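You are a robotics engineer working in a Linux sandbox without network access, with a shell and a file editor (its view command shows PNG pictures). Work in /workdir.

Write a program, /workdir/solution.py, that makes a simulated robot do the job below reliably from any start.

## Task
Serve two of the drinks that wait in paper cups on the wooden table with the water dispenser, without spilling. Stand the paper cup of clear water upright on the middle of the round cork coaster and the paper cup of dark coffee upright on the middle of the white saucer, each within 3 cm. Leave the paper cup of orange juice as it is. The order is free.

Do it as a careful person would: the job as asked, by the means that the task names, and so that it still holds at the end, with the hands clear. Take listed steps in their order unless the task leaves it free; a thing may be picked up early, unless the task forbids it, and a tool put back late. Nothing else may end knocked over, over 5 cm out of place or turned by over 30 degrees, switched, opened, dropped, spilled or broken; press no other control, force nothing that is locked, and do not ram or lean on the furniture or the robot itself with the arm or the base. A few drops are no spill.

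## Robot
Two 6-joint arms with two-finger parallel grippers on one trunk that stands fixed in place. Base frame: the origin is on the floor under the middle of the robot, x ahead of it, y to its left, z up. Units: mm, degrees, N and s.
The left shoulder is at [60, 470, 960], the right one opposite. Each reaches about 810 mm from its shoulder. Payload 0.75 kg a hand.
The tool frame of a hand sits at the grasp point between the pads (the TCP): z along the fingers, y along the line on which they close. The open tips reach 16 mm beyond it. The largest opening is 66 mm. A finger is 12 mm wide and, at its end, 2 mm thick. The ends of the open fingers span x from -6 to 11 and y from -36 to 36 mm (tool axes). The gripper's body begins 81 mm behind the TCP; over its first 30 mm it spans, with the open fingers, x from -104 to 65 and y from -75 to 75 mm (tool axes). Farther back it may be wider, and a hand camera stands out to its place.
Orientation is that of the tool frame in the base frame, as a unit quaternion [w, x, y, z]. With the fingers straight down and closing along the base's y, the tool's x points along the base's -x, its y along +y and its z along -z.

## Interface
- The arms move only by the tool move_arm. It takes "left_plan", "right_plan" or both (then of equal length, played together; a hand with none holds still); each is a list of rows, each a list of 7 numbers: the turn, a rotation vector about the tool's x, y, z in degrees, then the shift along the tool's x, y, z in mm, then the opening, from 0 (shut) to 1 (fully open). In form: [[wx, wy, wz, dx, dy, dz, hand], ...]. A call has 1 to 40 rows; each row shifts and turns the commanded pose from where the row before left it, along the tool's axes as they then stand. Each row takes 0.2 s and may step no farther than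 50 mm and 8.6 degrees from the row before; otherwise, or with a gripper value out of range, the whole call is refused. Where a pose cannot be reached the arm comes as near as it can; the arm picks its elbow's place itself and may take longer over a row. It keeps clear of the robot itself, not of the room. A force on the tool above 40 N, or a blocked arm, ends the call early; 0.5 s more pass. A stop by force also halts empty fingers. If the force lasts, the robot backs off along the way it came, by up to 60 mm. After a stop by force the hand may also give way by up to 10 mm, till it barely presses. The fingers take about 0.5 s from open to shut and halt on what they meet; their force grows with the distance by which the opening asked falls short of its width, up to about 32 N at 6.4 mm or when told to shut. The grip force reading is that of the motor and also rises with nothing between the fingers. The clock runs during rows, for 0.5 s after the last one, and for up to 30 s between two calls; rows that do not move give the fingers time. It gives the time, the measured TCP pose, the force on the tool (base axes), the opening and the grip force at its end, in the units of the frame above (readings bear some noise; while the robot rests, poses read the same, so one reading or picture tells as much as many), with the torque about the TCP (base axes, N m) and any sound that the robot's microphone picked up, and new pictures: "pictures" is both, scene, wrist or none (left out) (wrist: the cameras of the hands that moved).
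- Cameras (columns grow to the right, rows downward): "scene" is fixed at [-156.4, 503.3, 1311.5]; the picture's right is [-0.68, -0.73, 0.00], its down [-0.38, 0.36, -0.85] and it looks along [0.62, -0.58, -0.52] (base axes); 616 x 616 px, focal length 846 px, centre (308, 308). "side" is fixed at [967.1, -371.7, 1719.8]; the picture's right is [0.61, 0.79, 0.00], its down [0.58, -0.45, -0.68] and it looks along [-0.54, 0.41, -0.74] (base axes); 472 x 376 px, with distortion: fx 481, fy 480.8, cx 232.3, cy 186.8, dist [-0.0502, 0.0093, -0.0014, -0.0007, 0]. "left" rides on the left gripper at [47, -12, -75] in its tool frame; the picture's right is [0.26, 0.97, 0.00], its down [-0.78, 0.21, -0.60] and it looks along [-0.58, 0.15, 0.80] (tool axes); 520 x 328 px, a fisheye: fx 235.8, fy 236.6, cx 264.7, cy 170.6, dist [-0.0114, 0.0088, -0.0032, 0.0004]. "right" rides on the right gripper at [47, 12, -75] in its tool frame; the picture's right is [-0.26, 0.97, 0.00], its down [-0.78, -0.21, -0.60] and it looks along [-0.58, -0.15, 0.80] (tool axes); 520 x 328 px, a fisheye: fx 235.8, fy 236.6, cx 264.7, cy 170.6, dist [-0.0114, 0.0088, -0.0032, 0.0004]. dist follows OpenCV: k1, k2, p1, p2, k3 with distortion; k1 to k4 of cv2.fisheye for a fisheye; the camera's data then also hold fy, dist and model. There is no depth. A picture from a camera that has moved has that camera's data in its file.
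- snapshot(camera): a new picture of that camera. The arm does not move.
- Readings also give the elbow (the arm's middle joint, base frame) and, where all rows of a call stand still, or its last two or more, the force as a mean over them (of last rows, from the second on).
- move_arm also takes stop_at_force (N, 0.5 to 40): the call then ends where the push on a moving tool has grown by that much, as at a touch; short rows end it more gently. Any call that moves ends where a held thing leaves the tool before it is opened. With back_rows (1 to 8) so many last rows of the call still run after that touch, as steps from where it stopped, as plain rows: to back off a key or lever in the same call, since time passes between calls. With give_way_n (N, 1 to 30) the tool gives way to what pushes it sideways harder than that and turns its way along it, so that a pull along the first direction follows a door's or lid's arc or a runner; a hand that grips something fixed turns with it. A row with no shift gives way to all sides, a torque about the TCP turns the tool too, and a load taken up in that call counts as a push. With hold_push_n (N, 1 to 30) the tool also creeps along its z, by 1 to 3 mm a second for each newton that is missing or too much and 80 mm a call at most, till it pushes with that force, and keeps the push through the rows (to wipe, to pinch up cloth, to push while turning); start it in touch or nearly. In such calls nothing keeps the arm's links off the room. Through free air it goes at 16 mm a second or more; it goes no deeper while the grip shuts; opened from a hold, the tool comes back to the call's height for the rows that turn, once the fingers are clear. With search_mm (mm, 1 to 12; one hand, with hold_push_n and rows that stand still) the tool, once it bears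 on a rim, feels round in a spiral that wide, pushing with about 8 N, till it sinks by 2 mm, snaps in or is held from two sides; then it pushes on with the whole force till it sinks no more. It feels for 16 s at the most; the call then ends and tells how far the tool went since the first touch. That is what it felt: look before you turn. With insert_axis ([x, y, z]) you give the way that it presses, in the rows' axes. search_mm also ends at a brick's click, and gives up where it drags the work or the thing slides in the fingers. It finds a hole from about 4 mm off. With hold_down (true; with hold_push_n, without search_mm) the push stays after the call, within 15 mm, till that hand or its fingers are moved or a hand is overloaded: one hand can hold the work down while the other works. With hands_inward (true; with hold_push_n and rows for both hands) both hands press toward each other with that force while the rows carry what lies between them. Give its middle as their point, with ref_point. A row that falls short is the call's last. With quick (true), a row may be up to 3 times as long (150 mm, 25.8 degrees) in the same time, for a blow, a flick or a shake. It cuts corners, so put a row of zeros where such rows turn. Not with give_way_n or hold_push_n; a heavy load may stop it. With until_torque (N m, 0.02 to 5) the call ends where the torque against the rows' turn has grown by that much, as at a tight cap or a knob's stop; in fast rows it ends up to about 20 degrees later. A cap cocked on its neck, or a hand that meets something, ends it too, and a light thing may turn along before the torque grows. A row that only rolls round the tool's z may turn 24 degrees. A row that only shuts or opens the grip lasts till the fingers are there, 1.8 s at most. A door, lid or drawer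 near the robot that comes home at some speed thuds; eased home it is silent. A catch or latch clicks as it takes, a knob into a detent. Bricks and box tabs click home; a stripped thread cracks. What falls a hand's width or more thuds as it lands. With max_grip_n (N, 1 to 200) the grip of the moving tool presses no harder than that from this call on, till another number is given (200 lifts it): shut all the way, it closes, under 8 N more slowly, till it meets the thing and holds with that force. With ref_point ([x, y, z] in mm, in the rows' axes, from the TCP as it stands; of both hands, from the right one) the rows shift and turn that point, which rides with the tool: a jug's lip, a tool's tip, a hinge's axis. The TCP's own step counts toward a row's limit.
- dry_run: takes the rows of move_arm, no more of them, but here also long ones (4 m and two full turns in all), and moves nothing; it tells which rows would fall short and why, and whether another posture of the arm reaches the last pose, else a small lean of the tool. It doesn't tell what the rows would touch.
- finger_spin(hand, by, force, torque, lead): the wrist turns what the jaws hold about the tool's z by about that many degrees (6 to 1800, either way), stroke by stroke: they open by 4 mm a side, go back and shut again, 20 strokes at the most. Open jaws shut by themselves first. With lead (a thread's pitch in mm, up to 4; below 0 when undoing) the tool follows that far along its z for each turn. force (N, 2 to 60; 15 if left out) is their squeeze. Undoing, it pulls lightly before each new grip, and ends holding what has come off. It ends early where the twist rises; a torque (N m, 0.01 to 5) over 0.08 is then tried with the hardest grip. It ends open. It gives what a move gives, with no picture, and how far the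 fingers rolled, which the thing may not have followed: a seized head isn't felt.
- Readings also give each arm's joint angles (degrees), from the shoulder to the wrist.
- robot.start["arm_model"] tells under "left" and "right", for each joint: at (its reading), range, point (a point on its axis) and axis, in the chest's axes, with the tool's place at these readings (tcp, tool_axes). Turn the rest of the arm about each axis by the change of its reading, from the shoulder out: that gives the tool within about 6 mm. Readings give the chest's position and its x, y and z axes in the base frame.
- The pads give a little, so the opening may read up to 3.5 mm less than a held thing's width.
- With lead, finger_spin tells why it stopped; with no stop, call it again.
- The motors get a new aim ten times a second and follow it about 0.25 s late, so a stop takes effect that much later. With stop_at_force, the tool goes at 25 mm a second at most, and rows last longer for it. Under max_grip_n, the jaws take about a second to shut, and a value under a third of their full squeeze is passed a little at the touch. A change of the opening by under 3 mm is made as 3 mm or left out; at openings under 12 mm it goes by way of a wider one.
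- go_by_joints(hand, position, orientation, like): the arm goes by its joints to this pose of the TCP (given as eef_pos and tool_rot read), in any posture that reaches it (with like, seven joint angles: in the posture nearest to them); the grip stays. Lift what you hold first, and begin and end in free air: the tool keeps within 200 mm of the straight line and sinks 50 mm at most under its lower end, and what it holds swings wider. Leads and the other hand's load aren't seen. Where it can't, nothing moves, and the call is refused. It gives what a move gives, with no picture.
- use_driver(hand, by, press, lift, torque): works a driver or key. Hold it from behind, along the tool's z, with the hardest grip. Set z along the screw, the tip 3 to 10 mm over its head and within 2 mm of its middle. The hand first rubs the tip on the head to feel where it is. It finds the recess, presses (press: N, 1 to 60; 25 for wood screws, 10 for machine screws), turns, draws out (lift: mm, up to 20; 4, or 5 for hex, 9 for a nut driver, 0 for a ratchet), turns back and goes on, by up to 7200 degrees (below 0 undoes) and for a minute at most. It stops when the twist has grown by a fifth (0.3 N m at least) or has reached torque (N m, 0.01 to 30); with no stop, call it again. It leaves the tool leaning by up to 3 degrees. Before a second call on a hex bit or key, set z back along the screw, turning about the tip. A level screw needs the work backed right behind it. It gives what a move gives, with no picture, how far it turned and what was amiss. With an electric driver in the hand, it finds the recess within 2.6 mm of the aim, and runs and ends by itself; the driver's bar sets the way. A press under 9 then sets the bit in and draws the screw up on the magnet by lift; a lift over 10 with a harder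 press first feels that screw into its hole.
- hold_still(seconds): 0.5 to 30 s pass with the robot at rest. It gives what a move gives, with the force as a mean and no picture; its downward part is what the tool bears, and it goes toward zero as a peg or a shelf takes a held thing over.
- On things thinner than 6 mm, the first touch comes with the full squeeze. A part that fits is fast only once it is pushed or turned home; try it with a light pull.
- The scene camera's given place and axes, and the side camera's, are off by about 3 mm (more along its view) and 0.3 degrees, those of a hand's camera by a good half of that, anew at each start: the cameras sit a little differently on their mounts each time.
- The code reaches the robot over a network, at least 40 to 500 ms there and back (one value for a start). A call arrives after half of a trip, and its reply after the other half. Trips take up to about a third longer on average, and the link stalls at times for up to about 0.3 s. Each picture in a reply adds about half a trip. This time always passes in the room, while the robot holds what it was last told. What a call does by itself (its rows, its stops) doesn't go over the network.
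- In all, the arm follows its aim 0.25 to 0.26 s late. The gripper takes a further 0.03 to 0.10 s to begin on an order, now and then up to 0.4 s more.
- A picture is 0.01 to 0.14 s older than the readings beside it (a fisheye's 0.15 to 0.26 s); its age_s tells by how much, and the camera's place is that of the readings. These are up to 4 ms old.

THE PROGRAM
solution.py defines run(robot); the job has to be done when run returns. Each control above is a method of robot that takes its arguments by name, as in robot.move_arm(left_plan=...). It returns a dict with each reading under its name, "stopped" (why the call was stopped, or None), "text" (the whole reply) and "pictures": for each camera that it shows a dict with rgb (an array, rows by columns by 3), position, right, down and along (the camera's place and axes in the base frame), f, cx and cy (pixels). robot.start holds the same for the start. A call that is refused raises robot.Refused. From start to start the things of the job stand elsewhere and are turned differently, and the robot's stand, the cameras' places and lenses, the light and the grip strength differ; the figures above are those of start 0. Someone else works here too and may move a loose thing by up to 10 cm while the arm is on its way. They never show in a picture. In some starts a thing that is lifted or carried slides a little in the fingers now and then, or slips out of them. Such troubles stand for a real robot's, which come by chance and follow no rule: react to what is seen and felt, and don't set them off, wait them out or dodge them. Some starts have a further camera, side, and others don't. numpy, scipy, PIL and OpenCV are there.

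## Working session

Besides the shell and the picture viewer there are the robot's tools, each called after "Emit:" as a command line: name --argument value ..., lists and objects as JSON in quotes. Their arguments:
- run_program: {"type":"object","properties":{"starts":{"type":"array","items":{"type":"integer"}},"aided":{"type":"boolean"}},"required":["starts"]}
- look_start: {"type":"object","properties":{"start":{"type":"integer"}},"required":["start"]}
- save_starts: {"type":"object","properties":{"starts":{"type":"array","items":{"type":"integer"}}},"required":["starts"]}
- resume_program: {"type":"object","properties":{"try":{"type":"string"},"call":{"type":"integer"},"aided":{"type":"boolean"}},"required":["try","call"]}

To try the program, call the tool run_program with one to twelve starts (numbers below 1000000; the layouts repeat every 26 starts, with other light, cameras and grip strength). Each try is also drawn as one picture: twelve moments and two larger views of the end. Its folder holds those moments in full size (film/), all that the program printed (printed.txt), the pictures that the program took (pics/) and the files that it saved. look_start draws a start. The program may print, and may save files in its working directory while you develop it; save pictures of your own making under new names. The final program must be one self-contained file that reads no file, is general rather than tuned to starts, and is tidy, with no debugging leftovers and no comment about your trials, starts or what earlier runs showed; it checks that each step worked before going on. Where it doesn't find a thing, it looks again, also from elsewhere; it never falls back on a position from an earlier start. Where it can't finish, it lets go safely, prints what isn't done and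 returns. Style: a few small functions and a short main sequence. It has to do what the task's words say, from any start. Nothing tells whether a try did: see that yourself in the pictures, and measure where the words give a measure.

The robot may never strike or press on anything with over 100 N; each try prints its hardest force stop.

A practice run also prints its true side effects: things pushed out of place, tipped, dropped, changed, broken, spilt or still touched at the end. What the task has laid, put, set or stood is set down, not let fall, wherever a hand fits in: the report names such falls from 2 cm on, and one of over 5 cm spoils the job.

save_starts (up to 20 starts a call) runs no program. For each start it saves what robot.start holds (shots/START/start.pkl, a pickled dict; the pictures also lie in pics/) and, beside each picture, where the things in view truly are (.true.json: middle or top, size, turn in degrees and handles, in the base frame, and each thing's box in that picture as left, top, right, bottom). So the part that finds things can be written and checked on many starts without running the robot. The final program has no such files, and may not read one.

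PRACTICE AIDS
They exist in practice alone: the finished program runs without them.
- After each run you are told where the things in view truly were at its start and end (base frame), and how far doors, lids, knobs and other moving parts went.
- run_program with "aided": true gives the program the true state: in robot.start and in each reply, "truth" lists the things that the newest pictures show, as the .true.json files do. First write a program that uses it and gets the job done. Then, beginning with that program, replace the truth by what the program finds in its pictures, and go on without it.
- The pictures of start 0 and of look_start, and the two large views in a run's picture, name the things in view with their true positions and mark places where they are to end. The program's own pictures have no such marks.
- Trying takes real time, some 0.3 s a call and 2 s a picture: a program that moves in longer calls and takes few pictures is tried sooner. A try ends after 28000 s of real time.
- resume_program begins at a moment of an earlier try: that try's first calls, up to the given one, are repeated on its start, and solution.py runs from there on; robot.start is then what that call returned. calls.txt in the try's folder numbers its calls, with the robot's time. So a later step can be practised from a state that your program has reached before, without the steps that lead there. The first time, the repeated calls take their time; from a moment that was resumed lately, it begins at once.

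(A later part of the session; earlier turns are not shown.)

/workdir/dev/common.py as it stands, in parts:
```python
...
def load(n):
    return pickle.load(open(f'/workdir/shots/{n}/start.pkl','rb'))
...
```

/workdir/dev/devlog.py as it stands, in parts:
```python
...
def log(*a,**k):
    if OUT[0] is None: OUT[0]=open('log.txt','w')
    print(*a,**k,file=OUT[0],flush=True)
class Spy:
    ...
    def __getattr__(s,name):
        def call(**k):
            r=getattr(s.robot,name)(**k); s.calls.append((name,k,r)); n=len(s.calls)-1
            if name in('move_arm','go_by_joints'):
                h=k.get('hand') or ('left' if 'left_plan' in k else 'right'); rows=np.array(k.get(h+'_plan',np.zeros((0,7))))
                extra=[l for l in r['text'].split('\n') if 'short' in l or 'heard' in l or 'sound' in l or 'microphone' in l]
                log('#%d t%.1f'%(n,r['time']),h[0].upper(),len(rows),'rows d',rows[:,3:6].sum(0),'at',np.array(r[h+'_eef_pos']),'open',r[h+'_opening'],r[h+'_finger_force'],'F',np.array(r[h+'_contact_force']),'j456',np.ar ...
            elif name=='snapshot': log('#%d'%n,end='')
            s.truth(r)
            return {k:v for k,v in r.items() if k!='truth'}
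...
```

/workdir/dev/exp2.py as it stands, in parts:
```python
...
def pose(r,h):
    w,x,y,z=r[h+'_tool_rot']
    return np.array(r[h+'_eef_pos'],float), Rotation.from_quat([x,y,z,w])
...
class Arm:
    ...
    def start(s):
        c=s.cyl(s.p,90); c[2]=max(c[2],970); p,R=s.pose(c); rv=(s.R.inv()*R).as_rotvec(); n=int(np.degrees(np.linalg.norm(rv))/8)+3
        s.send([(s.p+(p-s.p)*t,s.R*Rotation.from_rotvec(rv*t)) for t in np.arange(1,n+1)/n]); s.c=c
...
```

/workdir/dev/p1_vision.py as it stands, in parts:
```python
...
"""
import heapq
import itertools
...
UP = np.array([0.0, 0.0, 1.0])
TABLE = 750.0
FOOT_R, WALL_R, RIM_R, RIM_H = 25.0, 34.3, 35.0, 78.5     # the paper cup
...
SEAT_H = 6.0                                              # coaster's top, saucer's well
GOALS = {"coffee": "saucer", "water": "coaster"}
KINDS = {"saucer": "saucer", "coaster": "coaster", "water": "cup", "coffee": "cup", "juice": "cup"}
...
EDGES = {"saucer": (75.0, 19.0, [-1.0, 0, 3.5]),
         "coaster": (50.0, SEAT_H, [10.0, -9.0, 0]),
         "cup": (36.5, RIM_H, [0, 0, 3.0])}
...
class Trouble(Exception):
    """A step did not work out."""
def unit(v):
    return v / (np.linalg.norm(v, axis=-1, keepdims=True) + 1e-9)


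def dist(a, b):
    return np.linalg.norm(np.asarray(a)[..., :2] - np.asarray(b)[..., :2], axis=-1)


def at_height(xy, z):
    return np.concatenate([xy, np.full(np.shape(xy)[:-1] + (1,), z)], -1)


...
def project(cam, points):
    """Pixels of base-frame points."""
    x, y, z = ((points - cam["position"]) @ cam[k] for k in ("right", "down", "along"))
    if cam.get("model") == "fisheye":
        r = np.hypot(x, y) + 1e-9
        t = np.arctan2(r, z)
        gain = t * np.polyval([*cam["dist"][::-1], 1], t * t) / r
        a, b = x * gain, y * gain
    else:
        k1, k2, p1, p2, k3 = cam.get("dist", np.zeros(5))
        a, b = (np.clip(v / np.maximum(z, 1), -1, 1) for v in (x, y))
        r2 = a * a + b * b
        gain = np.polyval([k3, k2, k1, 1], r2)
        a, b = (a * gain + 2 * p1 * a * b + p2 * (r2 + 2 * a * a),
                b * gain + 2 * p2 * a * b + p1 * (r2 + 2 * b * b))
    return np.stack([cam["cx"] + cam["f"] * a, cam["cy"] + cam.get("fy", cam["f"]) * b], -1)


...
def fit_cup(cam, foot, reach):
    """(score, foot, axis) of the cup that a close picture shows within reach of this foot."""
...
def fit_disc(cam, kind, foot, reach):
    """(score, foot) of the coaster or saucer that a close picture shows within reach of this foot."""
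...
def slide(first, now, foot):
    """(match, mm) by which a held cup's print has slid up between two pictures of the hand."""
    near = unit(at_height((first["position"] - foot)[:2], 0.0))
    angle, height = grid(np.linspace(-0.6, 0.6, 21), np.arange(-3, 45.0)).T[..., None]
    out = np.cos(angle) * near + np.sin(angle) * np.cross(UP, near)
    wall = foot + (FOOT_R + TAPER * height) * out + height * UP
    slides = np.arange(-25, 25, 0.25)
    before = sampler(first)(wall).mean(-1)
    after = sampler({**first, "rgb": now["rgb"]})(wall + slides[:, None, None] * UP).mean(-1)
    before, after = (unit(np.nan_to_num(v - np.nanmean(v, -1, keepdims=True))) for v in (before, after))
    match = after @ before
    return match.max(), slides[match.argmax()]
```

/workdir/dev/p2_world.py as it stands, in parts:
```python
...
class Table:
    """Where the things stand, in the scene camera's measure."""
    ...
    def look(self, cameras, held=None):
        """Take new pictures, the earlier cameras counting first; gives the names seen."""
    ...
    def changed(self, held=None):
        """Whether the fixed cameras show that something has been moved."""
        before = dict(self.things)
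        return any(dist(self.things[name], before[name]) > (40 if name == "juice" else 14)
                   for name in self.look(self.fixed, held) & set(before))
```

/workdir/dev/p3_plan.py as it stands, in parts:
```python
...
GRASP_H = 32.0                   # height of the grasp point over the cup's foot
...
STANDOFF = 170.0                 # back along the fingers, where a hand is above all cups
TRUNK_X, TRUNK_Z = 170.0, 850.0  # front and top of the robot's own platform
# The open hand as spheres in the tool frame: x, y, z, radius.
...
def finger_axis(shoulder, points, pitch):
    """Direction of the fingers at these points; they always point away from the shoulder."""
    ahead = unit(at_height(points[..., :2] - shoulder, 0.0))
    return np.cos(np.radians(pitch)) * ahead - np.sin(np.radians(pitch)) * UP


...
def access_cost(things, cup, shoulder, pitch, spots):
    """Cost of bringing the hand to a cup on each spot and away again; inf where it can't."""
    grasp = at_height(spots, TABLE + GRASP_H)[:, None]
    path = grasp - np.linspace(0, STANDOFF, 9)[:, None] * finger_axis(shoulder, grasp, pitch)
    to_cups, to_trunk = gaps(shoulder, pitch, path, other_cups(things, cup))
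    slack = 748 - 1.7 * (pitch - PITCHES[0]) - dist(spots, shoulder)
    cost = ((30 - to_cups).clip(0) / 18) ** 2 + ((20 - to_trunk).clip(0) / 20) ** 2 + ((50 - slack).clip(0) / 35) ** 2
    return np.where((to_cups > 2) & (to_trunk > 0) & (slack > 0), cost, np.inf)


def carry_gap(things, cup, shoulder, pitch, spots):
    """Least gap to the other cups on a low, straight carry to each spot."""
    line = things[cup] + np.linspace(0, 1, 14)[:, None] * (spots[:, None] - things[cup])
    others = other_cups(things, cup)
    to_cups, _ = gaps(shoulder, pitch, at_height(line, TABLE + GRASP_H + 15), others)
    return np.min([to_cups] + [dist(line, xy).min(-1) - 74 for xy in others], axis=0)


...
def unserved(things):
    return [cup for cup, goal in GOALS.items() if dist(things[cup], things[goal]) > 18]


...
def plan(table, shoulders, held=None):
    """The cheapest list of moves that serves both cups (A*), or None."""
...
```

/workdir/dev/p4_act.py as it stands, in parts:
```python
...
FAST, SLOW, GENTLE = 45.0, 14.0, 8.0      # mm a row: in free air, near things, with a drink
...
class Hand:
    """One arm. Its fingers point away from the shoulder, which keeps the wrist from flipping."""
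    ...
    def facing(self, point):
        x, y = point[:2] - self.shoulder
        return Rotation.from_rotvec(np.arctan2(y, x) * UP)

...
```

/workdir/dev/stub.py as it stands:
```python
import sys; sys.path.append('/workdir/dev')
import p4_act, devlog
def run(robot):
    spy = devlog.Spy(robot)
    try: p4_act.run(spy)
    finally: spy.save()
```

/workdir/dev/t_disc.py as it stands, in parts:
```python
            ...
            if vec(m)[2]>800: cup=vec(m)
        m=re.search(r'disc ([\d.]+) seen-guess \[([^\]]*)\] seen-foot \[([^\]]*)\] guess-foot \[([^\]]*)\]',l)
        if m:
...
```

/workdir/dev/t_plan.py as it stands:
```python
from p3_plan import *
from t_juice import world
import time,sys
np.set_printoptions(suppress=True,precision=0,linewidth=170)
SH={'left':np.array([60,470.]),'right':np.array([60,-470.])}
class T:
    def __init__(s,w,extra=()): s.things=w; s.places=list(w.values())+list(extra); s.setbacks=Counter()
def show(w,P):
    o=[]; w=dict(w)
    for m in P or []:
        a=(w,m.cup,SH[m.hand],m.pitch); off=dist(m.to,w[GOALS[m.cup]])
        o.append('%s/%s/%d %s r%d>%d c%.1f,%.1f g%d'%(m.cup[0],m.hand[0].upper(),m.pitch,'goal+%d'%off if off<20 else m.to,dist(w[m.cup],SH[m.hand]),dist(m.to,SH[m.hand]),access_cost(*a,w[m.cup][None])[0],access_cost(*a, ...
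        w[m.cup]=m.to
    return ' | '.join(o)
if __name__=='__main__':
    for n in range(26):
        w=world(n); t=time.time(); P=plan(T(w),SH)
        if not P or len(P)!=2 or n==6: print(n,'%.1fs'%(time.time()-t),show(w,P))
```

```bash
cd /workdir/dev; cat > t_force.py <<'E'
import pickle,glob,numpy as np
R=[]
for d in sorted(glob.glob('../runs/0[01]*_*')):
    try: c=pickle.load(open(d+'/log.pkl','rb'))
    except Exception: continue
    if int(d.split('/')[-1][:3])<9: continue
    for nm,k,r in c:
        if nm!='move_arm': continue
        h='left' if 'left_plan' in k else 'right'; p=np.array(r[h+'_eef_pos']); s=np.array([60,470 if h=='left' else -470])
        R.append((np.linalg.norm(p[:2]-s),r[h+'_joint angles'][3],np.linalg.norm(r[h+'_contact_force']),p[2],int(d.split('start')[1])))
R=np.array(R)
for lo in range(560,760,15):
    m=(R[:,0]>=lo)&(R[:,0]<lo+15)
    if m.any(): print(lo,m.sum(),'elbow',R[m,1].min(),'Fmax %.1f'%R[m,2].max(),{int(s):round(R[m&(R[:,4]==s),2].max()) for s in set(R[m,4])})
E
python t_force.py; sed -i 's/if not P or len(P)!=2 or n==6: print/print/' t_plan.py; python t_plan.py
```

```text
560 27 elbow 92.6 Fmax 19.7 {32: 20, 36: 17, 38: 7, 40: 12, 41: 17, 42: 17, 45: 19, 47: 8, 48: 19, 49: 14, 26: 16, 30: 18}
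575 16 elbow 93.6 Fmax 18.4 {32: 15, 37: 16, 38: 14, 41: 18, 42: 15, 43: 15, 45: 18, 48: 17, 26: 17, 30: 18}
590 18 elbow 87.8 Fmax 19.2 {36: 18, 38: 16, 39: 19, 42: 16, 43: 18, 44: 17, 45: 18, 46: 15}
605 23 elbow 83.6 Fmax 23.8 {32: 22, 36: 12, 37: 19, 40: 16, 41: 18, 43: 21, 44: 24, 45: 19, 47: 19, 48: 19, 49: 16, 26: 21}
620 69 elbow 78.2 Fmax 23.9 {36: 24, 37: 18, 38: 23, 39: 17, 40: 22, 41: 21, 42: 19, 44: 18, 45: 21, 46: 22, 47: 23, 48: 21, 49: 17, 26: 20, 30: 22}
635 42 elbow 75.8 Fmax 24.7 {32: 19, 36: 14, 37: 22, 38: 6, 39: 19, 40: 18, 41: 22, 42: 25, 43: 19, 47: 16, 48: 22, 49: 17, 26: 20, 30: 23}
650 63 elbow 69.5 Fmax 28.1 {32: 19, 36: 23, 37: 26, 38: 28, 39: 20, 40: 19, 41: 25, 42: 21, 44: 21, 45: 23, 48: 25, 49: 19, 30: 23}
665 84 elbow 62.9 Fmax 27.5 {32: 25, 37: 25, 38: 28, 41: 25, 42: 23, 43: 27, 44: 22, 45: 25, 46: 24, 47: 21, 48: 26, 49: 19, 30: 23}
680 40 elbow 59.4 Fmax 28.2 {37: 22, 38: 24, 40: 27, 42: 24, 44: 26, 46: 24, 47: 25, 48: 28, 30: 24}
695 27 elbow 57.5 Fmax 29.7 {37: 24, 38: 23, 39: 24, 40: 24, 42: 25, 43: 25, 46: 26, 47: 30, 30: 26}
710 26 elbow 47.7 Fmax 32.9 {37: 27, 38: 27, 42: 33, 43: 30, 46: 24, 30: 33}
725 15 elbow 38.0 Fmax 36.4 {43: 36, 46: 30}
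740 37 elbow 29.2 Fmax 35.8 {39: 36}
0 0.1s c/L/44 goal+0 r460>400 c0.0,0.1 g93 | w/L/44 goal+0 r622>634 c0.0,0.0 g76
1 0.1s w/R/38 goal+0 r690>579 c0.0,0.0 g95 | c/L/38 goal+0 r503>503 c0.0,0.0 g81
2 0.2s w/R/38 goal+0 r655>485 c0.0,0.0 g190 | c/L/38 goal+0 r541>459 c0.0,0.0 g78
3 0.2s c/L/38 goal+0 r526>477 c0.0,0.0 g102 | w/L/38 goal+0 r677>714 c0.0,0.8 g58
4 3.8s c/L/38 goal+0 r572>484 c0.0,0.0 g61 | w/L/44 [550.  60.] r685>638 c0.0,0.0 g47 | w/R/38 goal+0 r721>628 c0.5,0.0 g37
5 0.2s c/L/38 goal+0 r554>464 c0.0,0.0 g71 | w/L/50 goal+0 r684>678 c0.0,0.0 g70
6 5.6s w/R/38 goal+0 r685>569 c0.0,0.0 g47 | c/L/50 goal+12 r443>417 c0.0,0.6 g70
7 0.1s w/R/38 goal+0 r658>531 c0.0,0.0 g160 | c/L/38 goal+0 r513>545 c0.0,0.0 g98
8 0.1s c/L/38 goal+0 r495>466 c0.0,0.0 g91 | w/R/38 goal+0 r707>578 c0.1,0.0 g79
9 0.1s c/L/38 goal+0 r568>467 c0.0,0.0 g86 | w/L/44 goal+0 r699>680 c0.1,0.1 g64
10 1.2s c/L/38 [570. 300.] r512>537 c0.0,0.0 g60 | w/L/38 goal+0 r632>657 c0.2,0.0 g28 | c/L/38 goal+0 r537>482 c0.0,0.0 g60
11 6.0s c/L/38 goal+0 r500>444 c0.0,0.0 g126 | w/L/44 [570.  40.] r671>667 c0.0,0.0 g71 | w/R/38 goal+0 r721>672 c0.4,0.0 g104
12 3.0s w/L/44 [570.  40.] r688>667 c0.2,0.0 g36 | c/L/38 goal+0 r538>521 c0.0,0.0 g71 | w/R/38 goal+0 r721>637 c0.4,0.0 g29
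13 0.6s c/L/38 goal+0 r534>441 c0.0,0.0 g88 | w/L/38 [570.  20.] r658>680 c0.0,0.0 g67 | w/R/38 goal+0 r707>638 c0.1,0.0 g121
14 0.1s c/L/38 goal+0 r481>500 c0.0,0.0 g98 | w/R/38 goal+0 r705>553 c0.0,0.0 g53
15 5.0s c/L/38 [510. 240.] r499>505 c0.0,0.0 g99 | w/L/44 goal+0 r667>667 c0.0,0.0 g48 | c/L/38 goal+0 r505>515 c0.0,0.0 g78
16 1.1s c/L/38 goal+0 r529>467 c0.0,0.0 g113 | w/L/38 [590.  20.] r696>695 c0.0,0.0 g108 | w/R/38 goal+0 r721>649 c0.5,0.0 g131
17 0.4s c/L/38 goal+0 r520>450 c0.0,0.0 g86 | w/L/38 [570.  40.] r667>667 c0.0,0.0 g77 | w/R/38 goal+0 r721>608 c0.4,0.0 g106
18 0.2s w/R/38 goal+0 r695>543 c0.0,0.0 g88 | c/L/38 goal+0 r518>474 c0.0,0.0 g125
19 0.2s w/L/50 goal+0 r631>667 c0.1,0.0 g43 | c/L/38 goal+0 r472>482 c0.0,0.0 g112
20 0.2s c/L/38 goal+0 r506>417 c0.0,0.1 g70 | w/R/38 goal+0 r731>626 c0.9,0.0 g93
21 0.2s w/R/38 goal+0 r700>535 c0.0,0.0 g183 | c/L/38 goal+0 r506>510 c0.0,0.0 g50
22 0.1s c/L/38 goal+0 r552>478 c0.0,0.0 g61 | w/L/50 goal+0 r669>691 c0.0,0.2 g66
23 0.2s c/L/38 goal+0 r473>430 c0.0,0.0 g142 | w/L/38 goal+0 r670>671 c0.0,0.1 g56
24 0.1s w/L/38 goal+0 r695>700 c0.0,0.0 g70 | c/L/38 goal+0 r512>512 c0.0,0.0 g119
25 0.2s w/R/38 goal+0 r698>541 c0.0,0.0 g141 | c/L/44 goal+0 r493>460 c0.0,0.0 g111
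```

```bash
cd /workdir; cat > solution.py <<'E'
import sys; sys.path.append('/workdir/dev')
from p4_act import *
import pickle, copy
def run(robot):
    st=dict(pickle.load(open('/workdir/runs/011_start32/log.pkl','rb'))[0][2]); st.update({k:v for k,v in robot.start.items()})
    class R: start=st
    h=Hand(R,'left'); h.pitch=50
    att=h.facing(h.aim).inv()*h.turn
    print(h.at)
    for g in (0.0,1.0):
      for dx in (0,4,8,12,16,20):
        g_=copy.copy(h); g_.grip=g
        a=np.array([h.at[0]+dx,h.at[1],784.]); b=a+10*UP
        rows=[]
        for p in (a,b,b-80*finger_axis(h.shoulder,b,50)): rows+=g_.rows(p,att,SLOW,0)
        t=robot.dry_run(left_plan=rows)['text']
        print(g,dx,len(rows),t[:420].replace('\n',' | '))
E
```

```text
(no output)
```

Emit:
resume_program --try "011_start32" --call 98 --aided true

```text
start 32: the program ran to its end; ended at 137 s after 12 calls; force stops 0; side effects: cup is still touched; picture: runs/012_start32/film.png
truly, at the start (base frame, mm): paper cup middle [475.0, 75.0, 790.0], turned -3.0 degrees; coaster top [376.0, 4.0, 756.0], turned 51.0 degrees; paper cup middle [398.0, 183.0, 790.0], turned 86.0 degrees; saucer top [267.0, 115.0, 756.0], turned -45.0 degrees; coaster middle [376.0, 4.0, 753.0], turned 51.0 degrees; saucer middle [267.0, 115.0, 760.0], turned -45.0 degrees; paper cup middle [521.0, 412.0, 790.0], turned -45.0 degrees; hot tap lever middle [763.0, -65.0, 913.0], turned to -0.0 degrees (shut 0.0, open 13.0)
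truly, at the end (base frame, mm): paper cup middle [372.0, 9.0, 796.0], turned 1.0 degrees; coaster top [377.0, 5.0, 756.0], turned 51.0 degrees; paper cup middle [278.0, 114.0, 823.0], turned 67.0 degrees; saucer top [267.0, 115.0, 756.0], turned -45.0 degrees; saucer middle [267.0, 115.0, 760.0], turned -45.0 degrees; coaster middle [377.0, 5.0, 753.0], turned 51.0 degrees; paper cup middle [521.0, 412.0, 790.0], turned -45.0 degrees
truly, parts that move: hot tap lever turns from 0 (shut) to 13 (open) degrees: -0 at the start, -0 to -0 on the way, -0 at the end; cold tap lever turns from 0 (shut) to 13 (open) degrees: -0 at the start, -0 to -0 on the way, -0 at the end
[260.2 102.3 819.2]
0.0 0 20 left hand would fall short: row 4, 5 (row 4: the arm would meet the robot's body; short by 5.0 mm and 0.0 degrees; another posture of the arm reaches the last pose)
0.0 4 20 left hand would fall short: row 4, 5 (row 4: the arm would meet the robot's body; short by 4.0 mm and 0.0 degrees; another posture of the arm reaches the last pose)
0.0 8 20 left hand would fall short: row 4, 5 (row 4: the arm would meet the robot's body; short by 4.0 mm and 0.0 degrees; another posture of the arm reaches the last pose)
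0.0 12 20 left hand would fall short: row 4, 5 (row 4: the arm would meet the robot's body; short by 5.0 mm and 0.0 degrees; another posture of the arm reaches the last pose)
0.0 16 20 left hand would fall short: row 4, 5 (row 4: the arm would meet the robot's body; short by 4.0 mm and 0.0 degrees; another posture of the arm reaches the last pose)
0.0 20 20 every row is in reach
1.0 0 20 left hand would fall short: row 4, 5 (row 4: the arm would meet the robot's body; short by 5.0 mm and 0.0 degrees; another posture of the arm reaches the last pose)
1.0 4 20 left hand would fall short: row 4, 5 (row 4: the arm would meet the robot's body; short by 4.0 mm and 0.0 degrees; another posture of the arm reaches the last pose)
1.0 8 20 left hand would fall short: row 4, 5 (row 4: the arm would meet the robot's body; short by 4.0 mm and 0.0 degrees; another posture of the arm reaches the last pose)
1.0 12 20 left hand would fall short: row 4, 5 (row 4: the arm would meet the robot's body; short by 5.0 mm and 0.0 degrees; another posture of the arm reaches the last pose)
1.0 16 20 left hand would fall short: row 4, 5 (row 4: the arm would meet the robot's body; short by 4.0 mm and 0.0 degrees; another posture of the arm reaches the last pose)
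1.0 20 20 every row is in reach
```

```bash
cd /workdir; cat > solution.py <<'E'
import sys; sys.path.append('/workdir/dev')
from p4_act import *
import pickle, copy
def run(robot):
    st=dict(pickle.load(open('/workdir/runs/011_start32/log.pkl','rb'))[0][2]); st.update({k:v for k,v in robot.start.items()})
    class R: start=st
    h=Hand(R,'left'); h.pitch=50
    att=h.facing(h.aim).inv()*h.turn
    print(h.at, att.as_euler('YZX',degrees=True))
    def ok(p,pitch,roll):
        g=copy.copy(h); a=Rotation.from_euler("YZ",[90+pitch,roll],degrees=True)
        rows=g.rows(at_height(p[:2],880),a,FAST,0)+g.rows(p,a,FAST,0)
        return 'every row' in robot.dry_run(left_plan=rows)['text']
    for pitch,roll in ((50,0),(50,-8),(50,8),(44,0),(54,0)):
        out=[]
        for back in (-60,-45,-30,-15,0,15,30,50,70):
            xy=np.array([257.,106]); xy=xy-back*unit(xy-h.shoulder)
            lo,hi=760,880
            while hi-lo>2:
                m=(lo+hi)/2
                if ok(at_height(xy,m),pitch,roll): hi=m
                else: lo=m
            out.append((back,round(hi)))
        print(pitch,roll,out)
E
```

```text
(no output)
```

Emit:
resume_program --try "011_start32" --call 98 --aided false

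```text
start 32: the program ran to its end; ended at 161 s after 270 calls; force stops 0; side effects: cup is still touched; picture: runs/013_start32/film.png
truly, at the start (base frame, mm): paper cup middle [475.0, 75.0, 790.0], turned -3.0 degrees; coaster top [376.0, 4.0, 756.0], turned 51.0 degrees; paper cup middle [398.0, 183.0, 790.0], turned 86.0 degrees; saucer top [267.0, 115.0, 756.0], turned -45.0 degrees; coaster middle [376.0, 4.0, 753.0], turned 51.0 degrees; saucer middle [267.0, 115.0, 760.0], turned -45.0 degrees; paper cup middle [521.0, 412.0, 790.0], turned -45.0 degrees; hot tap lever middle [763.0, -65.0, 913.0], turned to -0.0 degrees (shut 0.0, open 13.0)
truly, at the end (base frame, mm): paper cup middle [372.0, 9.0, 796.0], turned 1.0 degrees; coaster top [377.0, 5.0, 756.0], turned 51.0 degrees; paper cup middle [278.0, 115.0, 820.0], turned 67.0 degrees; saucer top [267.0, 115.0, 756.0], turned -45.0 degrees; saucer middle [267.0, 115.0, 760.0], turned -45.0 degrees; coaster middle [377.0, 5.0, 753.0], turned 51.0 degrees; paper cup middle [521.0, 412.0, 790.0], turned -45.0 degrees
truly, parts that move: hot tap lever turns from 0 (shut) to 13 (open) degrees: -0 at the start, -0 to -0 on the way, -0 at the end
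[260.2 102.3 819.2] [138.2   7.8   0.1]
50 0 [(-60, 762), (-45, 762), (-30, 779), (-15, 788), (0, 788), (15, 788), (30, 814), (50, 820), (70, 828)]
50 -8 [(-60, 762), (-45, 762), (-30, 768), (-15, 781), (0, 782), (15, 801), (30, 811), (50, 814), (70, 824)]
50 8 [(-60, 762), (-45, 762), (-30, 788), (-15, 794), (0, 794), (15, 794), (30, 816), (50, 824), (70, 831)]
44 0 [(-60, 762), (-45, 777), (-30, 792), (-15, 794), (0, 794), (15, 798), (30, 820), (50, 824), (70, 829)]
54 0 [(-60, 762), (-45, 762), (-30, 769), (-15, 782), (0, 784), (15, 784), (30, 811), (50, 816), (70, 826)]
```

```bash
cd /workdir/dev; cp p4_act.py p4_old.py; python - <<'E'
s=open('p3_plan.py').read()
s=s.replace("((50 - slack).clip(0) / 35) ** 2","((55 - slack).clip(0) / 25) ** 2")
s=s.replace("dist(things[cup], things[goal]) > 18]","dist(things[cup], things[goal]) > SERVED]")
s=s.replace('''TRUNK_X, TRUNK_Z''','''SERVED = 24.0                    # from the middle of the coaster or saucer, at most
TRUNK_X, TRUNK_Z''',1)
open('p3_plan.py','w').write(s)
E
cat > p4_act.py <<'E'
from p3_plan import *  # DEV


# ---------------------------------------------------------------- moving

FAST, SLOW, GENTLE = 45.0, 14.0, 8.0      # mm a row: in free air, near things, with a drink
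OVERHEAD = 950.0                          # a height at which a hand passes over everything
PARK = (10, 370)                          # degrees inward and mm from the shoulder
LOOKOUTS = ((30, 450), (50, 520))
STRETCHED = 680.0                         # from here out, the joints' friction can read as a push
DROOP = 15.0                              # by which a rising hand trails its command
GRIP_N = 6.0
CLEAR = 25.0                              # of a carried cup over what it passes


class Hand:
    """One arm. Its fingers point away from the shoulder, which keeps the wrist from flipping."""

    def __init__(self, robot, name):
        self.robot, self.name, self.grip, self.pitch = robot, name, 1.0, 90.0
        self.shoulder = np.add(robot.start["arm_model"][name]["point"][1], robot.start["chest position"])[:2]
        self.leans = []                   # the true vertical as its camera saw it, in the facing frame
        self.read(robot.start, True)

    def read(self, reply, command_too):
        self.at, self.opening = np.array(reply[self.name + "_eef_pos"]), reply[self.name + "_opening"]
        if command_too:
            self.aim = self.at
            self.command = self.at, Rotation.from_quat(np.roll(reply[self.name + "_tool_rot"], -1))

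    def facing(self, point):
        x, y = point[:2] - self.shoulder
        return Rotation.from_rotvec(np.arctan2(y, x) * UP)

    def levelling(self):
        """The turn from the hand's read attitude to its true one, in the facing frame."""
        return Rotation.from_rotvec(np.cross(np.median(self.leans or [UP], axis=0), UP))

    def attitude(self):
        """The attitude, in the facing frame, that truly gives the fingers their slope and level pads."""
        roll, tip, _ = self.levelling().as_rotvec(degrees=True)
        roll /= np.cos(np.radians(self.pitch))
        return Rotation.from_euler("YZ", [90 + self.pitch - tip, -roll], degrees=True)

    def rows(self, aim, speed, rest):
        """Rows that take the commanded pose there on a straight line, easing in and out."""
        start, first = self.aim, self.facing(self.aim).inv() * self.command[1]
        swing = (first.inv() * self.attitude()).as_rotvec()
        angle = np.linalg.norm(swing) + (self.facing(aim) * self.facing(start).inv()).magnitude()
        count = min(int(1.6 * max(np.linalg.norm(aim - start) / speed, np.degrees(angle) / 6)) + 2, 40 - rest)
        rows = []
        for share in [*(1 - np.cos(np.linspace(0, np.pi, count + 1)[1:])) / 2] + [1] * rest:
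            point = start + share * (aim - start)
            turn = self.facing(point) * first * Rotation.from_rotvec(share * swing)
            into_tool = self.command[1].inv()
            step = (into_tool * turn).as_rotvec(degrees=True), into_tool.apply(point - self.command[0])
            rows.append([*np.concatenate(step).tolist(), self.grip])
            self.aim, self.command = point, (point, turn)
        return rows

    def reaches(self, *aims):
        """Whether the arm could go through these places without meeting the robot's body."""
        ghost = copy.copy(self)
        rows = [row for aim in aims for row in ghost.rows(aim, SLOW, 0)]
        return "fall short" not in self.robot.dry_run(**{self.name + "_plan": rows})["text"]

    def move(self, aim, speed=SLOW, rest=1, **options):
        """Command this place; a call that ends early in free air is taken up again."""
        droop = np.clip(self.aim[2] - self.at[2], 0, 25) * UP
        for tries_left in (2, 1, 0):
            reply = self.robot.move_arm(**{self.name + "_plan": self.rows(aim, speed, rest)}, **options)
            stopped, short = reply["stopped"], "short by" in reply["text"]
            self.read(reply, stopped or short)
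            if stopped:
                self.aim = self.at + droop        # a stop slackens the command; the hand must not sink
                if not tries_left or dist(self.at, self.shoulder) < STRETCHED or "force" not in stopped:
                    raise Trouble(f"the {self.name} arm was {stopped}")
            elif not short:
                return

    def steer(self, target, speed=SLOW):
        """Move by what the readings lack, since the soft joints trail their command."""
        self.move(self.aim + target - self.at, speed)

    def hover(self, inward, radius):
        """Wait high over the table, fingers down."""
        heading = np.radians(inward) * -np.sign(self.shoulder[1])
        aim = at_height(self.shoulder + radius * np.array([np.cos(heading), np.sin(heading)]), OVERHEAD + 30)
        if np.linalg.norm(aim - self.aim) < 1:
            return
        self.leans, self.pitch = [], 80.0
        turn = self.facing(aim) * self.attitude()
        try:
            reply = self.robot.go_by_joints(hand=self.name, position=aim.tolist(), like=[0, 0, 0, 100, 0, 65, 0],
                                            orientation=np.roll(turn.as_quat(), 1).tolist())
        except self.robot.Refused:
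            return self.move(aim, FAST)
        self.aim, self.command = aim, (aim, turn)
        self.read(reply, reply["stopped"])

    def view(self):
        """A picture of the hand's camera, its pose turned level about the grasp point."""
        cam = self.robot.snapshot(camera=self.name)["pictures"][self.name]
        level = self.facing(self.at) * self.levelling() * self.facing(self.at).inv()
        return {**cam, **{axis: level.apply(cam[axis]) for axis in ("right", "down", "along")},
                "position": self.at + level.apply(cam["position"] - self.at)}

    def sight_cup(self, foot, reach, level=True):
        """The foot of the cup ahead, in the hand's own measure; its axis tells the true vertical."""
        score, foot, axis = fit_cup(self.view(), foot, reach)
        if score < (0.45 if reach > 10 else 0.3):
            log("  cup fit", score)  # DEV
            raise Trouble("the cup is not where it was")
        unlevel = (self.facing(self.at) * self.levelling()).inv()
        middle = unlevel.apply(foot + 40 * axis - self.at)
        self.leans += [unlevel.apply(axis)] * level
        log("  cup fit %.2f" % score, "foot-tcp", self.levelling().apply(middle) - 40 * UP, "lean", np.degrees(unlevel.apply(axis)[:2]))  # DEV
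        return self.at + (self.facing(self.at) * self.levelling()).apply(middle) - 40 * UP


class Hold:
    """A cup in a hand, watched for sliding."""

    def __init__(self, hand, foot, place):
        self.hand, self.first, self.first_foot, self.slid = hand, hand.view(), foot, 0.0
        inward = hand.facing(hand.at).inv()
        self.below, self.error = inward.apply(foot - hand.at), inward.apply(foot - place)
        log("  error", self.error)  # DEV

    def foot(self):
        """The cup's foot, in the hand's own measure."""
        return self.hand.at + self.hand.facing(self.hand.at).apply(self.below) + self.slid * UP

    def own(self, xy, z):
        """A place of the table in the hand's own measure."""
        return at_height(xy, z) + self.hand.facing(xy).apply(self.error)

    def place(self):
        """The place of the table that the cup is at."""
        return self.foot() - self.hand.facing(self.hand.at).apply(self.error)

    def check(self):
        """A new picture, if it shows the cup still in the fingers."""
        cam = self.hand.view()
        match, self.slid = slide(self.first, cam, self.first_foot)
        log("  hold match %.2f slid %.2f" % (match, self.slid), "open", self.hand.opening, "place", self.place())  # DEV
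        if self.hand.opening < 25:
            raise Trouble("the cup slipped out of the fingers")
        return cam

    def bring(self, xy, up=0.0):
        """Move the cup over this place of the table, and up by so much."""
        self.hand.steer(self.hand.at + self.own(xy, self.place()[2] + up) - self.foot(), GENTLE)
        self.check()

    def rise(self, height):
        """Lift the cup till its foot is about this high over the table."""
        xy = self.place()[:2]
        for _ in range(6):
            lack = TABLE + height - self.place()[2]
            if lack < 3:
                return
            self.bring(xy, lack)
        raise Trouble("the cup does not rise")


# ---------------------------------------------------------------- the job

def survey(table, hands):
    """Clear the view and find everything, from elsewhere if need be."""
    for hand in hands.values():
        hand.hover(*PARK)
    wanted = {*GOALS, *GOALS.values()} if table.things else set(KINDS)
    wanted -= table.look(table.fixed)
    for hand in hands.values():
        for lookout in (PARK, *LOOKOUTS):
            if wanted:
                hand.hover(*lookout)
                wanted -= table.look([*table.fixed, hand.name])
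        hand.hover(*PARK)
    if wanted - {"juice"}:
        raise Trouble("can't find the " + " or the ".join(sorted(wanted)))


def pick(hand, table, move):
    """Slide the open fingers round the cup, steering by the hand's camera, and close them gently."""
    xy = table.things[move.cup]
    place = foot = at_height(xy, table.floor(xy))
    hand.pitch = move.pitch

    def station(back):
        axis = finger_axis(hand.shoulder, foot, hand.pitch)
        return foot + GRASP_H * UP - 4 * unit(axis * [1, 1, 0]) - back * axis
    hand.move(at_height(station(STANDOFF)[:2], OVERHEAD), FAST)
    hand.move(station(STANDOFF))
    for back, reach in ((120, 48), (80, 15), (45, 9), (22, 6), (0, 6)):
        if back in (120, 45) and table.changed():
            raise Trouble("something has been moved")
        foot = hand.sight_cup(foot, reach)
        for _ in range(3 if back < 45 else 0):
            aside = hand.facing(hand.at).inv().apply(foot - hand.at)[1]
            if abs(aside) > 1.5:
                hand.steer(hand.at + hand.facing(hand.at).apply([0, aside, 0]))
        hand.steer(station(back))
    foot = hand.sight_cup(foot, 6, False)
    if np.linalg.norm(station(0) - hand.at) > 11:
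        raise Trouble("the fingers did not get round the cup")
    hand.grip = 0.0
    hand.move(hand.aim, rest=18, max_grip_n=GRIP_N)
    if not 25 < hand.opening < 62:
        raise Trouble("the fingers did not get hold of the cup")
    return Hold(hand, foot, place)


def carry_height(things, move, shoulder, end):
    """How high the cup's foot has to be on its way to this place."""
    if carry_gap(things, move.cup, shoulder, move.pitch, end[None])[0] < 8:
        return RIM_H + SEAT_H + CLEAR
    over_saucer = dist(np.linspace(things[move.cup], end), things["saucer"]).min() < 125
    return CLEAR + (EDGES["saucer"][1] if over_saucer else SEAT_H)


def carry(hold, table, move, shoulders):
    """Carry the cup low and in short legs, minding moved things; gives the move as it ended."""
    for _ in range(12):
        here = table.things[move.cup] = hold.place()[:2]
        left = dist(here, move.to)
        end = here + (move.to - here) / max(1, np.ceil(left / 110))
        hold.rise(carry_height(table.things, move, hold.hand.shoulder, end))
        hold.bring(end)
        table.things[move.cup] = hold.place()[:2]
        if table.changed(move.cup):
            moves = plan(table, shoulders, move)
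            log("  replan", moves)  # DEV
            if not moves:
                raise Trouble("something has been moved into the way")
            move = moves[0]
        elif left <= 110:
            return move
    raise Trouble("the cup does not get there")


def sight_goal(hold, table, cup):
    """Make sure that the coaster or saucer is under the cup, and correct the hand's measure by it."""
    goal = GOALS[cup]
    guess = hold.own(table.things[goal], TABLE)
    score, seen = fit_disc(hold.check(), goal, guess, 36)
    ahead, aside, _ = hold.hand.facing(guess).inv().apply(seen - guess)
    log("  disc %.2f" % score, "seen-guess", hold.hand.facing(guess).inv().apply(seen - guess))  # DEV
    if score > 0.25:
        hold.error += [ahead - np.clip(ahead, -5, 5), aside, 0]       # the camera judges range less well
    elif goal not in table.look(table.fixed, cup):
        raise Trouble(f"the {goal} is not where it was")


def landing(hold, xy, floor, leeway):
    """The place, up to leeway ahead of this one, where the hand gets down and away clear of the trunk."""
    hand = hold.hand
    for nudge in np.arange(0, leeway + 1, 3):
        low = hand.at + hold.own(xy + [nudge - 2, 0], floor) - hold.foot() + 4 * UP
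        out = low + (DROOP - 8) * UP
        if hand.reaches(low, out, out - 80 * finger_axis(hand.shoulder, out, hand.pitch)):
            log("  nudge", nudge)  # DEV
            return xy + [nudge, 0]
    raise Trouble("the hand can't get down there")


def set_down(hold, xy, floor):
    """Lower the cup till it is seen to stand: its print then slides up in the fingers."""
    hanging = []
    for _ in range(14):
        gap, pushed = hold.place()[2] - floor, hold.slid - min(hanging[-3:], default=np.inf)
        if pushed > 1.2 and gap < 12 or gap < -15:
            return
        if pushed > 4:
            raise Trouble("the cup meets something on its way down")
        hanging.append(hold.slid)
        hold.bring(xy, -np.clip(0.6 * (gap - 4), 3, 40))
    if gap > 8:
        raise Trouble("the cup does not come down")


def deliver(hold, table, move, shoulders):
    """Take the held cup to its place and stand it down."""
    move = carry(hold, table, move, shoulders)
    offset = dist(move.to, table.things[GOALS[move.cup]])
    if offset < SERVED:
        sight_goal(hold, table, move.cup)
    floor = table.floor(move.to)
    xy = table.things[move.cup] = landing(hold, move.to, floor, SERVED - 3 - offset * (offset < SERVED))
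    hold.bring(xy)
    set_down(hold, xy, floor)


def shift_cup(hand, table, move, shoulders):
    """One planned move; if it fails on the way, the cup goes back to where it stood."""
    way_back = move._replace(to=table.things[move.cup])
    hold = pick(hand, table, move)
    try:
        deliver(hold, table, move, shoulders)
    except Trouble:
        if hand.opening > 25:
            try:
                deliver(hold, table, way_back, shoulders)
            except Trouble:
                set_down(hold, hold.place()[:2], table.floor(hold.place()))
        raise


def withdraw(hand):
    """Open the fingers and draw them back the way they point, then up."""
    if hand.grip < 1:
        hand.grip = 1.0
        hand.move(hand.aim, rest=3)
    start = hand.at
    back = max(0.0, STANDOFF - (start[2] - TABLE - GRASP_H) / np.sin(np.radians(hand.pitch)))
    hand.move(hand.aim + DROOP * UP)
    hand.move(hand.aim - back * finger_axis(hand.shoulder, hand.aim, hand.pitch))
    if dist(hand.at, start) < 0.4 * back - 10:
        raise Trouble(f"the {hand.name} hand can't get clear of the cup")
    hand.move(at_height(hand.aim[:2], OVERHEAD), FAST)


def serve(table, hands):
    """Look, plan and make one move at a time, till a look shows both cups served."""
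    shoulders = {name: hand.shoulder for name, hand in hands.items()}
    survey(table, hands)
    for _ in range(12):
        moves = plan(table, shoulders)
        log("PLAN", moves)  # DEV
        if not moves:
            return
        move = moves[0]
        try:
            shift_cup(hands[move.hand], table, move, shoulders)
        except Trouble as trouble:
            print(f"Moving the {move.cup}: {trouble}.")
            table.setbacks[move[:3]] += 0.4
        withdraw(hands[move.hand])
        survey(table, hands)


def run(robot):
    table = Table(robot)
    try:
        serve(table, {name: Hand(robot, name) for name in ("left", "right")})
    except (Trouble, robot.Refused) as trouble:
        print(f"Not done: {trouble}.")
        return
    for cup, goal in GOALS.items():
        print(f"The {cup} is{' not' * (cup in unserved(table.things))} on the {goal}.")
E
sed -i 's/^import heapq/import copy\nimport heapq/' p1_vision.py; cp stub.py ../solution.py; python t_plan.py; python -c "import p4_act"
```

```text
0 0.1s c/L/44 goal+0 r460>400 c0.0,0.1 g93 | w/L/44 goal+0 r622>634 c0.0,0.0 g76
1 0.1s w/R/38 goal+0 r690>579 c0.0,0.0 g95 | c/L/38 goal+0 r503>503 c0.0,0.0 g81
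2 0.1s w/R/38 goal+0 r655>485 c0.0,0.0 g190 | c/L/38 goal+0 r541>459 c0.0,0.0 g78
3 0.1s c/L/38 goal+0 r526>477 c0.0,0.0 g102 | w/L/38 goal+0 r677>714 c0.0,1.3 g58
4 4.4s c/L/38 [550. 240.] r572>541 c0.0,0.0 g61 | w/L/44 goal+0 r685>630 c0.0,0.0 g40 | c/L/38 goal+0 r541>484 c0.0,0.0 g70
5 0.1s c/L/38 goal+0 r554>464 c0.0,0.0 g71 | w/L/44 goal+0 r684>678 c0.0,0.5 g62
6 4.4s w/R/38 goal+0 r685>569 c0.0,0.0 g47 | c/L/50 goal+12 r443>417 c0.0,0.6 g70
7 0.1s w/R/38 goal+0 r658>531 c0.0,0.0 g160 | c/L/38 goal+0 r513>545 c0.0,0.0 g98
8 0.1s c/L/38 goal+0 r495>466 c0.0,0.0 g91 | w/R/38 goal+0 r707>578 c0.3,0.0 g79
9 0.1s c/L/38 goal+0 r568>467 c0.0,0.0 g86 | w/L/44 goal+0 r699>680 c0.4,0.1 g64
10 0.8s c/L/38 [570. 300.] r512>537 c0.0,0.0 g60 | w/L/38 goal+0 r632>657 c0.2,0.0 g28 | c/L/38 goal+0 r537>482 c0.0,0.0 g60
11 10.8s w/L/38 [550.  40.] r671>651 c0.0,0.0 g53 | c/L/38 goal+0 r500>444 c0.0,0.0 g126 | w/R/38 goal+0 r707>672 c0.3,0.0 g92
12 2.4s w/L/44 [570.  20.] r688>680 c0.2,0.0 g36 | c/L/38 goal+0 r538>521 c0.0,0.0 g84 | w/R/38 goal+0 r707>637 c0.3,0.0 g44
13 0.5s c/L/38 goal+0 r534>441 c0.0,0.0 g88 | w/L/38 [570.  20.] r658>680 c0.0,0.0 g67 | w/R/38 goal+0 r707>638 c0.3,0.0 g121
14 0.1s c/L/38 goal+0 r481>500 c0.0,0.0 g98 | w/R/38 goal+0 r705>553 c0.2,0.0 g53
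15 3.4s c/L/38 [510. 240.] r499>505 c0.0,0.0 g99 | w/L/44 goal+0 r667>667 c0.0,0.0 g48 | c/L/38 goal+0 r505>515 c0.0,0.0 g78
16 1.3s c/L/38 goal+0 r529>467 c0.0,0.0 g113 | w/L/38 [570.  20.] r696>680 c0.0,0.0 g94 | w/R/38 goal+0 r707>649 c0.3,0.0 g114
17 0.5s c/L/38 goal+0 r520>450 c0.0,0.0 g86 | w/L/38 [550.  40.] r667>651 c0.0,0.0 g64 | w/R/38 goal+0 r707>608 c0.3,0.0 g91
18 0.1s w/R/38 goal+0 r695>543 c0.0,0.0 g88 | c/L/38 goal+0 r518>474 c0.0,0.0 g125
19 0.1s w/L/50 goal+0 r631>667 c0.1,0.0 g43 | c/L/38 goal+0 r472>482 c0.0,0.0 g112
20 0.6s c/L/38 goal+0 r506>417 c0.0,0.1 g70 | w/L/38 [550.  40.] r618>651 c0.0,0.0 g66 | w/R/38 goal+0 r707>626 c0.3,0.0 g122
21 0.1s c/L/38 goal+0 r506>510 c0.0,0.0 g50 | w/R/38 goal+0 r700>535 c0.1,0.0 g71
22 0.1s c/L/38 goal+0 r552>478 c0.0,0.0 g61 | w/L/44 goal+0 r669>691 c0.0,0.6 g61
23 0.1s c/L/38 goal+0 r473>430 c0.0,0.0 g142 | w/L/38 goal+0 r670>671 c0.0,0.1 g56
24 0.1s w/L/38 goal+0 r695>700 c0.0,0.1 g70 | c/L/38 goal+0 r512>512 c0.0,0.0 g119
25 0.1s w/R/38 goal+0 r698>541 c0.0,0.0 g141 | c/L/44 goal+0 r493>460 c0.0,0.0 g111
```

Emit:
run_program --starts '[32,43,41]' --aided true

```text
start 32: the program ran to its end; ended at 167 s after 134 calls; force stops 0; side effects: none; picture: runs/014_start32/film.png
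truly, at the start (base frame, mm): paper cup middle [475.0, 75.0, 790.0], turned -3.0 degrees; coaster top [376.0, 4.0, 756.0], turned 51.0 degrees; paper cup middle [398.0, 183.0, 790.0], turned 86.0 degrees; saucer top [267.0, 115.0, 756.0], turned -45.0 degrees; coaster middle [376.0, 4.0, 753.0], turned 51.0 degrees; saucer middle [267.0, 115.0, 760.0], turned -45.0 degrees; paper cup middle [521.0, 412.0, 790.0], turned -45.0 degrees; hot tap lever middle [763.0, -65.0, 913.0], turned to -0.0 degrees (shut 0.0, open 13.0)
truly, at the end (base frame, mm): paper cup middle [373.0, 7.0, 796.0], turned 2.0 degrees; paper cup middle [278.0, 114.0, 796.0], turned 66.0 degrees; saucer top [267.0, 115.0, 756.0], turned -45.0 degrees; paper cup middle [521.0, 412.0, 790.0], turned -45.0 degrees; saucer middle [267.0, 115.0, 760.0], turned -45.0 degrees
truly, parts that move: hot tap lever turns from 0 (shut) to 13 (open) degrees: -0 at the start, -0 to -0 on the way, -0 at the end; cold tap lever turns from 0 (shut) to 13 (open) degrees: -0 at the start, -0 to -0 on the way, -0 at the end
The coffee is on the saucer.
The water is on the coaster.

start 43: the program ran to its end; ended at 263 s after 174 calls; force stops 0; side effects: none; picture: runs/014_start43/film.png
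truly, at the start (base frame, mm): paper cup middle [584.0, 57.0, 790.0], turned 10.0 degrees; coaster top [543.0, -100.0, 756.0], turned 120.0 degrees; paper cup middle [503.0, 196.0, 790.0], turned -172.0 degrees; saucer top [338.0, 115.0, 756.0], turned -45.0 degrees; saucer middle [338.0, 115.0, 760.0], turned -45.0 degrees; coaster middle [543.0, -100.0, 753.0], turned 120.0 degrees; paper cup middle [593.0, 412.0, 790.0], turned -45.0 degrees
truly, at the end (base frame, mm): paper cup middle [542.0, -99.0, 796.0], turned -3.0 degrees; coaster top [543.0, -100.0, 756.0], turned 120.0 degrees; paper cup middle [338.0, 111.0, 796.0], turned 170.0 degrees; saucer top [338.0, 114.0, 756.0], turned -45.0 degrees; paper cup middle [593.0, 412.0, 790.0], turned -45.0 degrees; saucer middle [338.0, 114.0, 760.0], turned -45.0 degrees; coaster middle [543.0, -100.0, 753.0], turned 120.0 degrees
truly, parts that move: hot tap lever turns from 0 (shut) to 13 (open) degrees: -0 at the start, -0 to -0 on the way, -0 at the end; cold tap lever turns from 0 (shut) to 13 (open) degrees: -0 at the start, -0 to -0 on the way, -0 at the end
The coffee is on the saucer.
The water is on the coaster.

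start 41: the program ran to its end; ended at 248 s after 181 calls; force stops 0; side effects: none; picture: runs/014_start41/film.png
truly, at the start (base frame, mm): paper cup middle [593.0, 69.0, 790.0], turned 83.0 degrees; coaster top [488.0, -42.0, 756.0], turned 150.0 degrees; paper cup middle [481.0, 202.0, 790.0], turned 145.0 degrees; saucer top [381.0, 67.0, 756.0], turned 46.0 degrees; coaster middle [488.0, -42.0, 753.0], turned 150.0 degrees; saucer middle [381.0, 67.0, 760.0], turned 46.0 degrees; paper cup middle [619.0, 436.0, 790.0], turned -45.0 degrees; hot tap lever middle [798.0, -29.0, 913.0], turned to -0.0 degrees (shut 0.0, open 13.0)
truly, at the end (base frame, mm): paper cup middle [494.0, -48.0, 796.0], turned 72.0 degrees; coaster top [486.0, -41.0, 756.0], turned 150.0 degrees; paper cup middle [384.0, 59.0, 796.0], turned 124.0 degrees; saucer top [381.0, 67.0, 756.0], turned 45.0 degrees; paper cup middle [619.0, 436.0, 790.0], turned -45.0 degrees; saucer middle [381.0, 67.0, 760.0], turned 45.0 degrees; coaster middle [486.0, -41.0, 753.0], turned 150.0 degrees
truly, parts that move: hot tap lever turns from 0 (shut) to 13 (open) degrees: -0 at the start, -0 to -0 on the way, -0 at the end; cold tap lever turns from 0 (shut) to 13 (open) degrees: -0 at the start, -0 to -0 on the way, -0 at the end
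The coffee is on the saucer.
The water is on the coaster.
```

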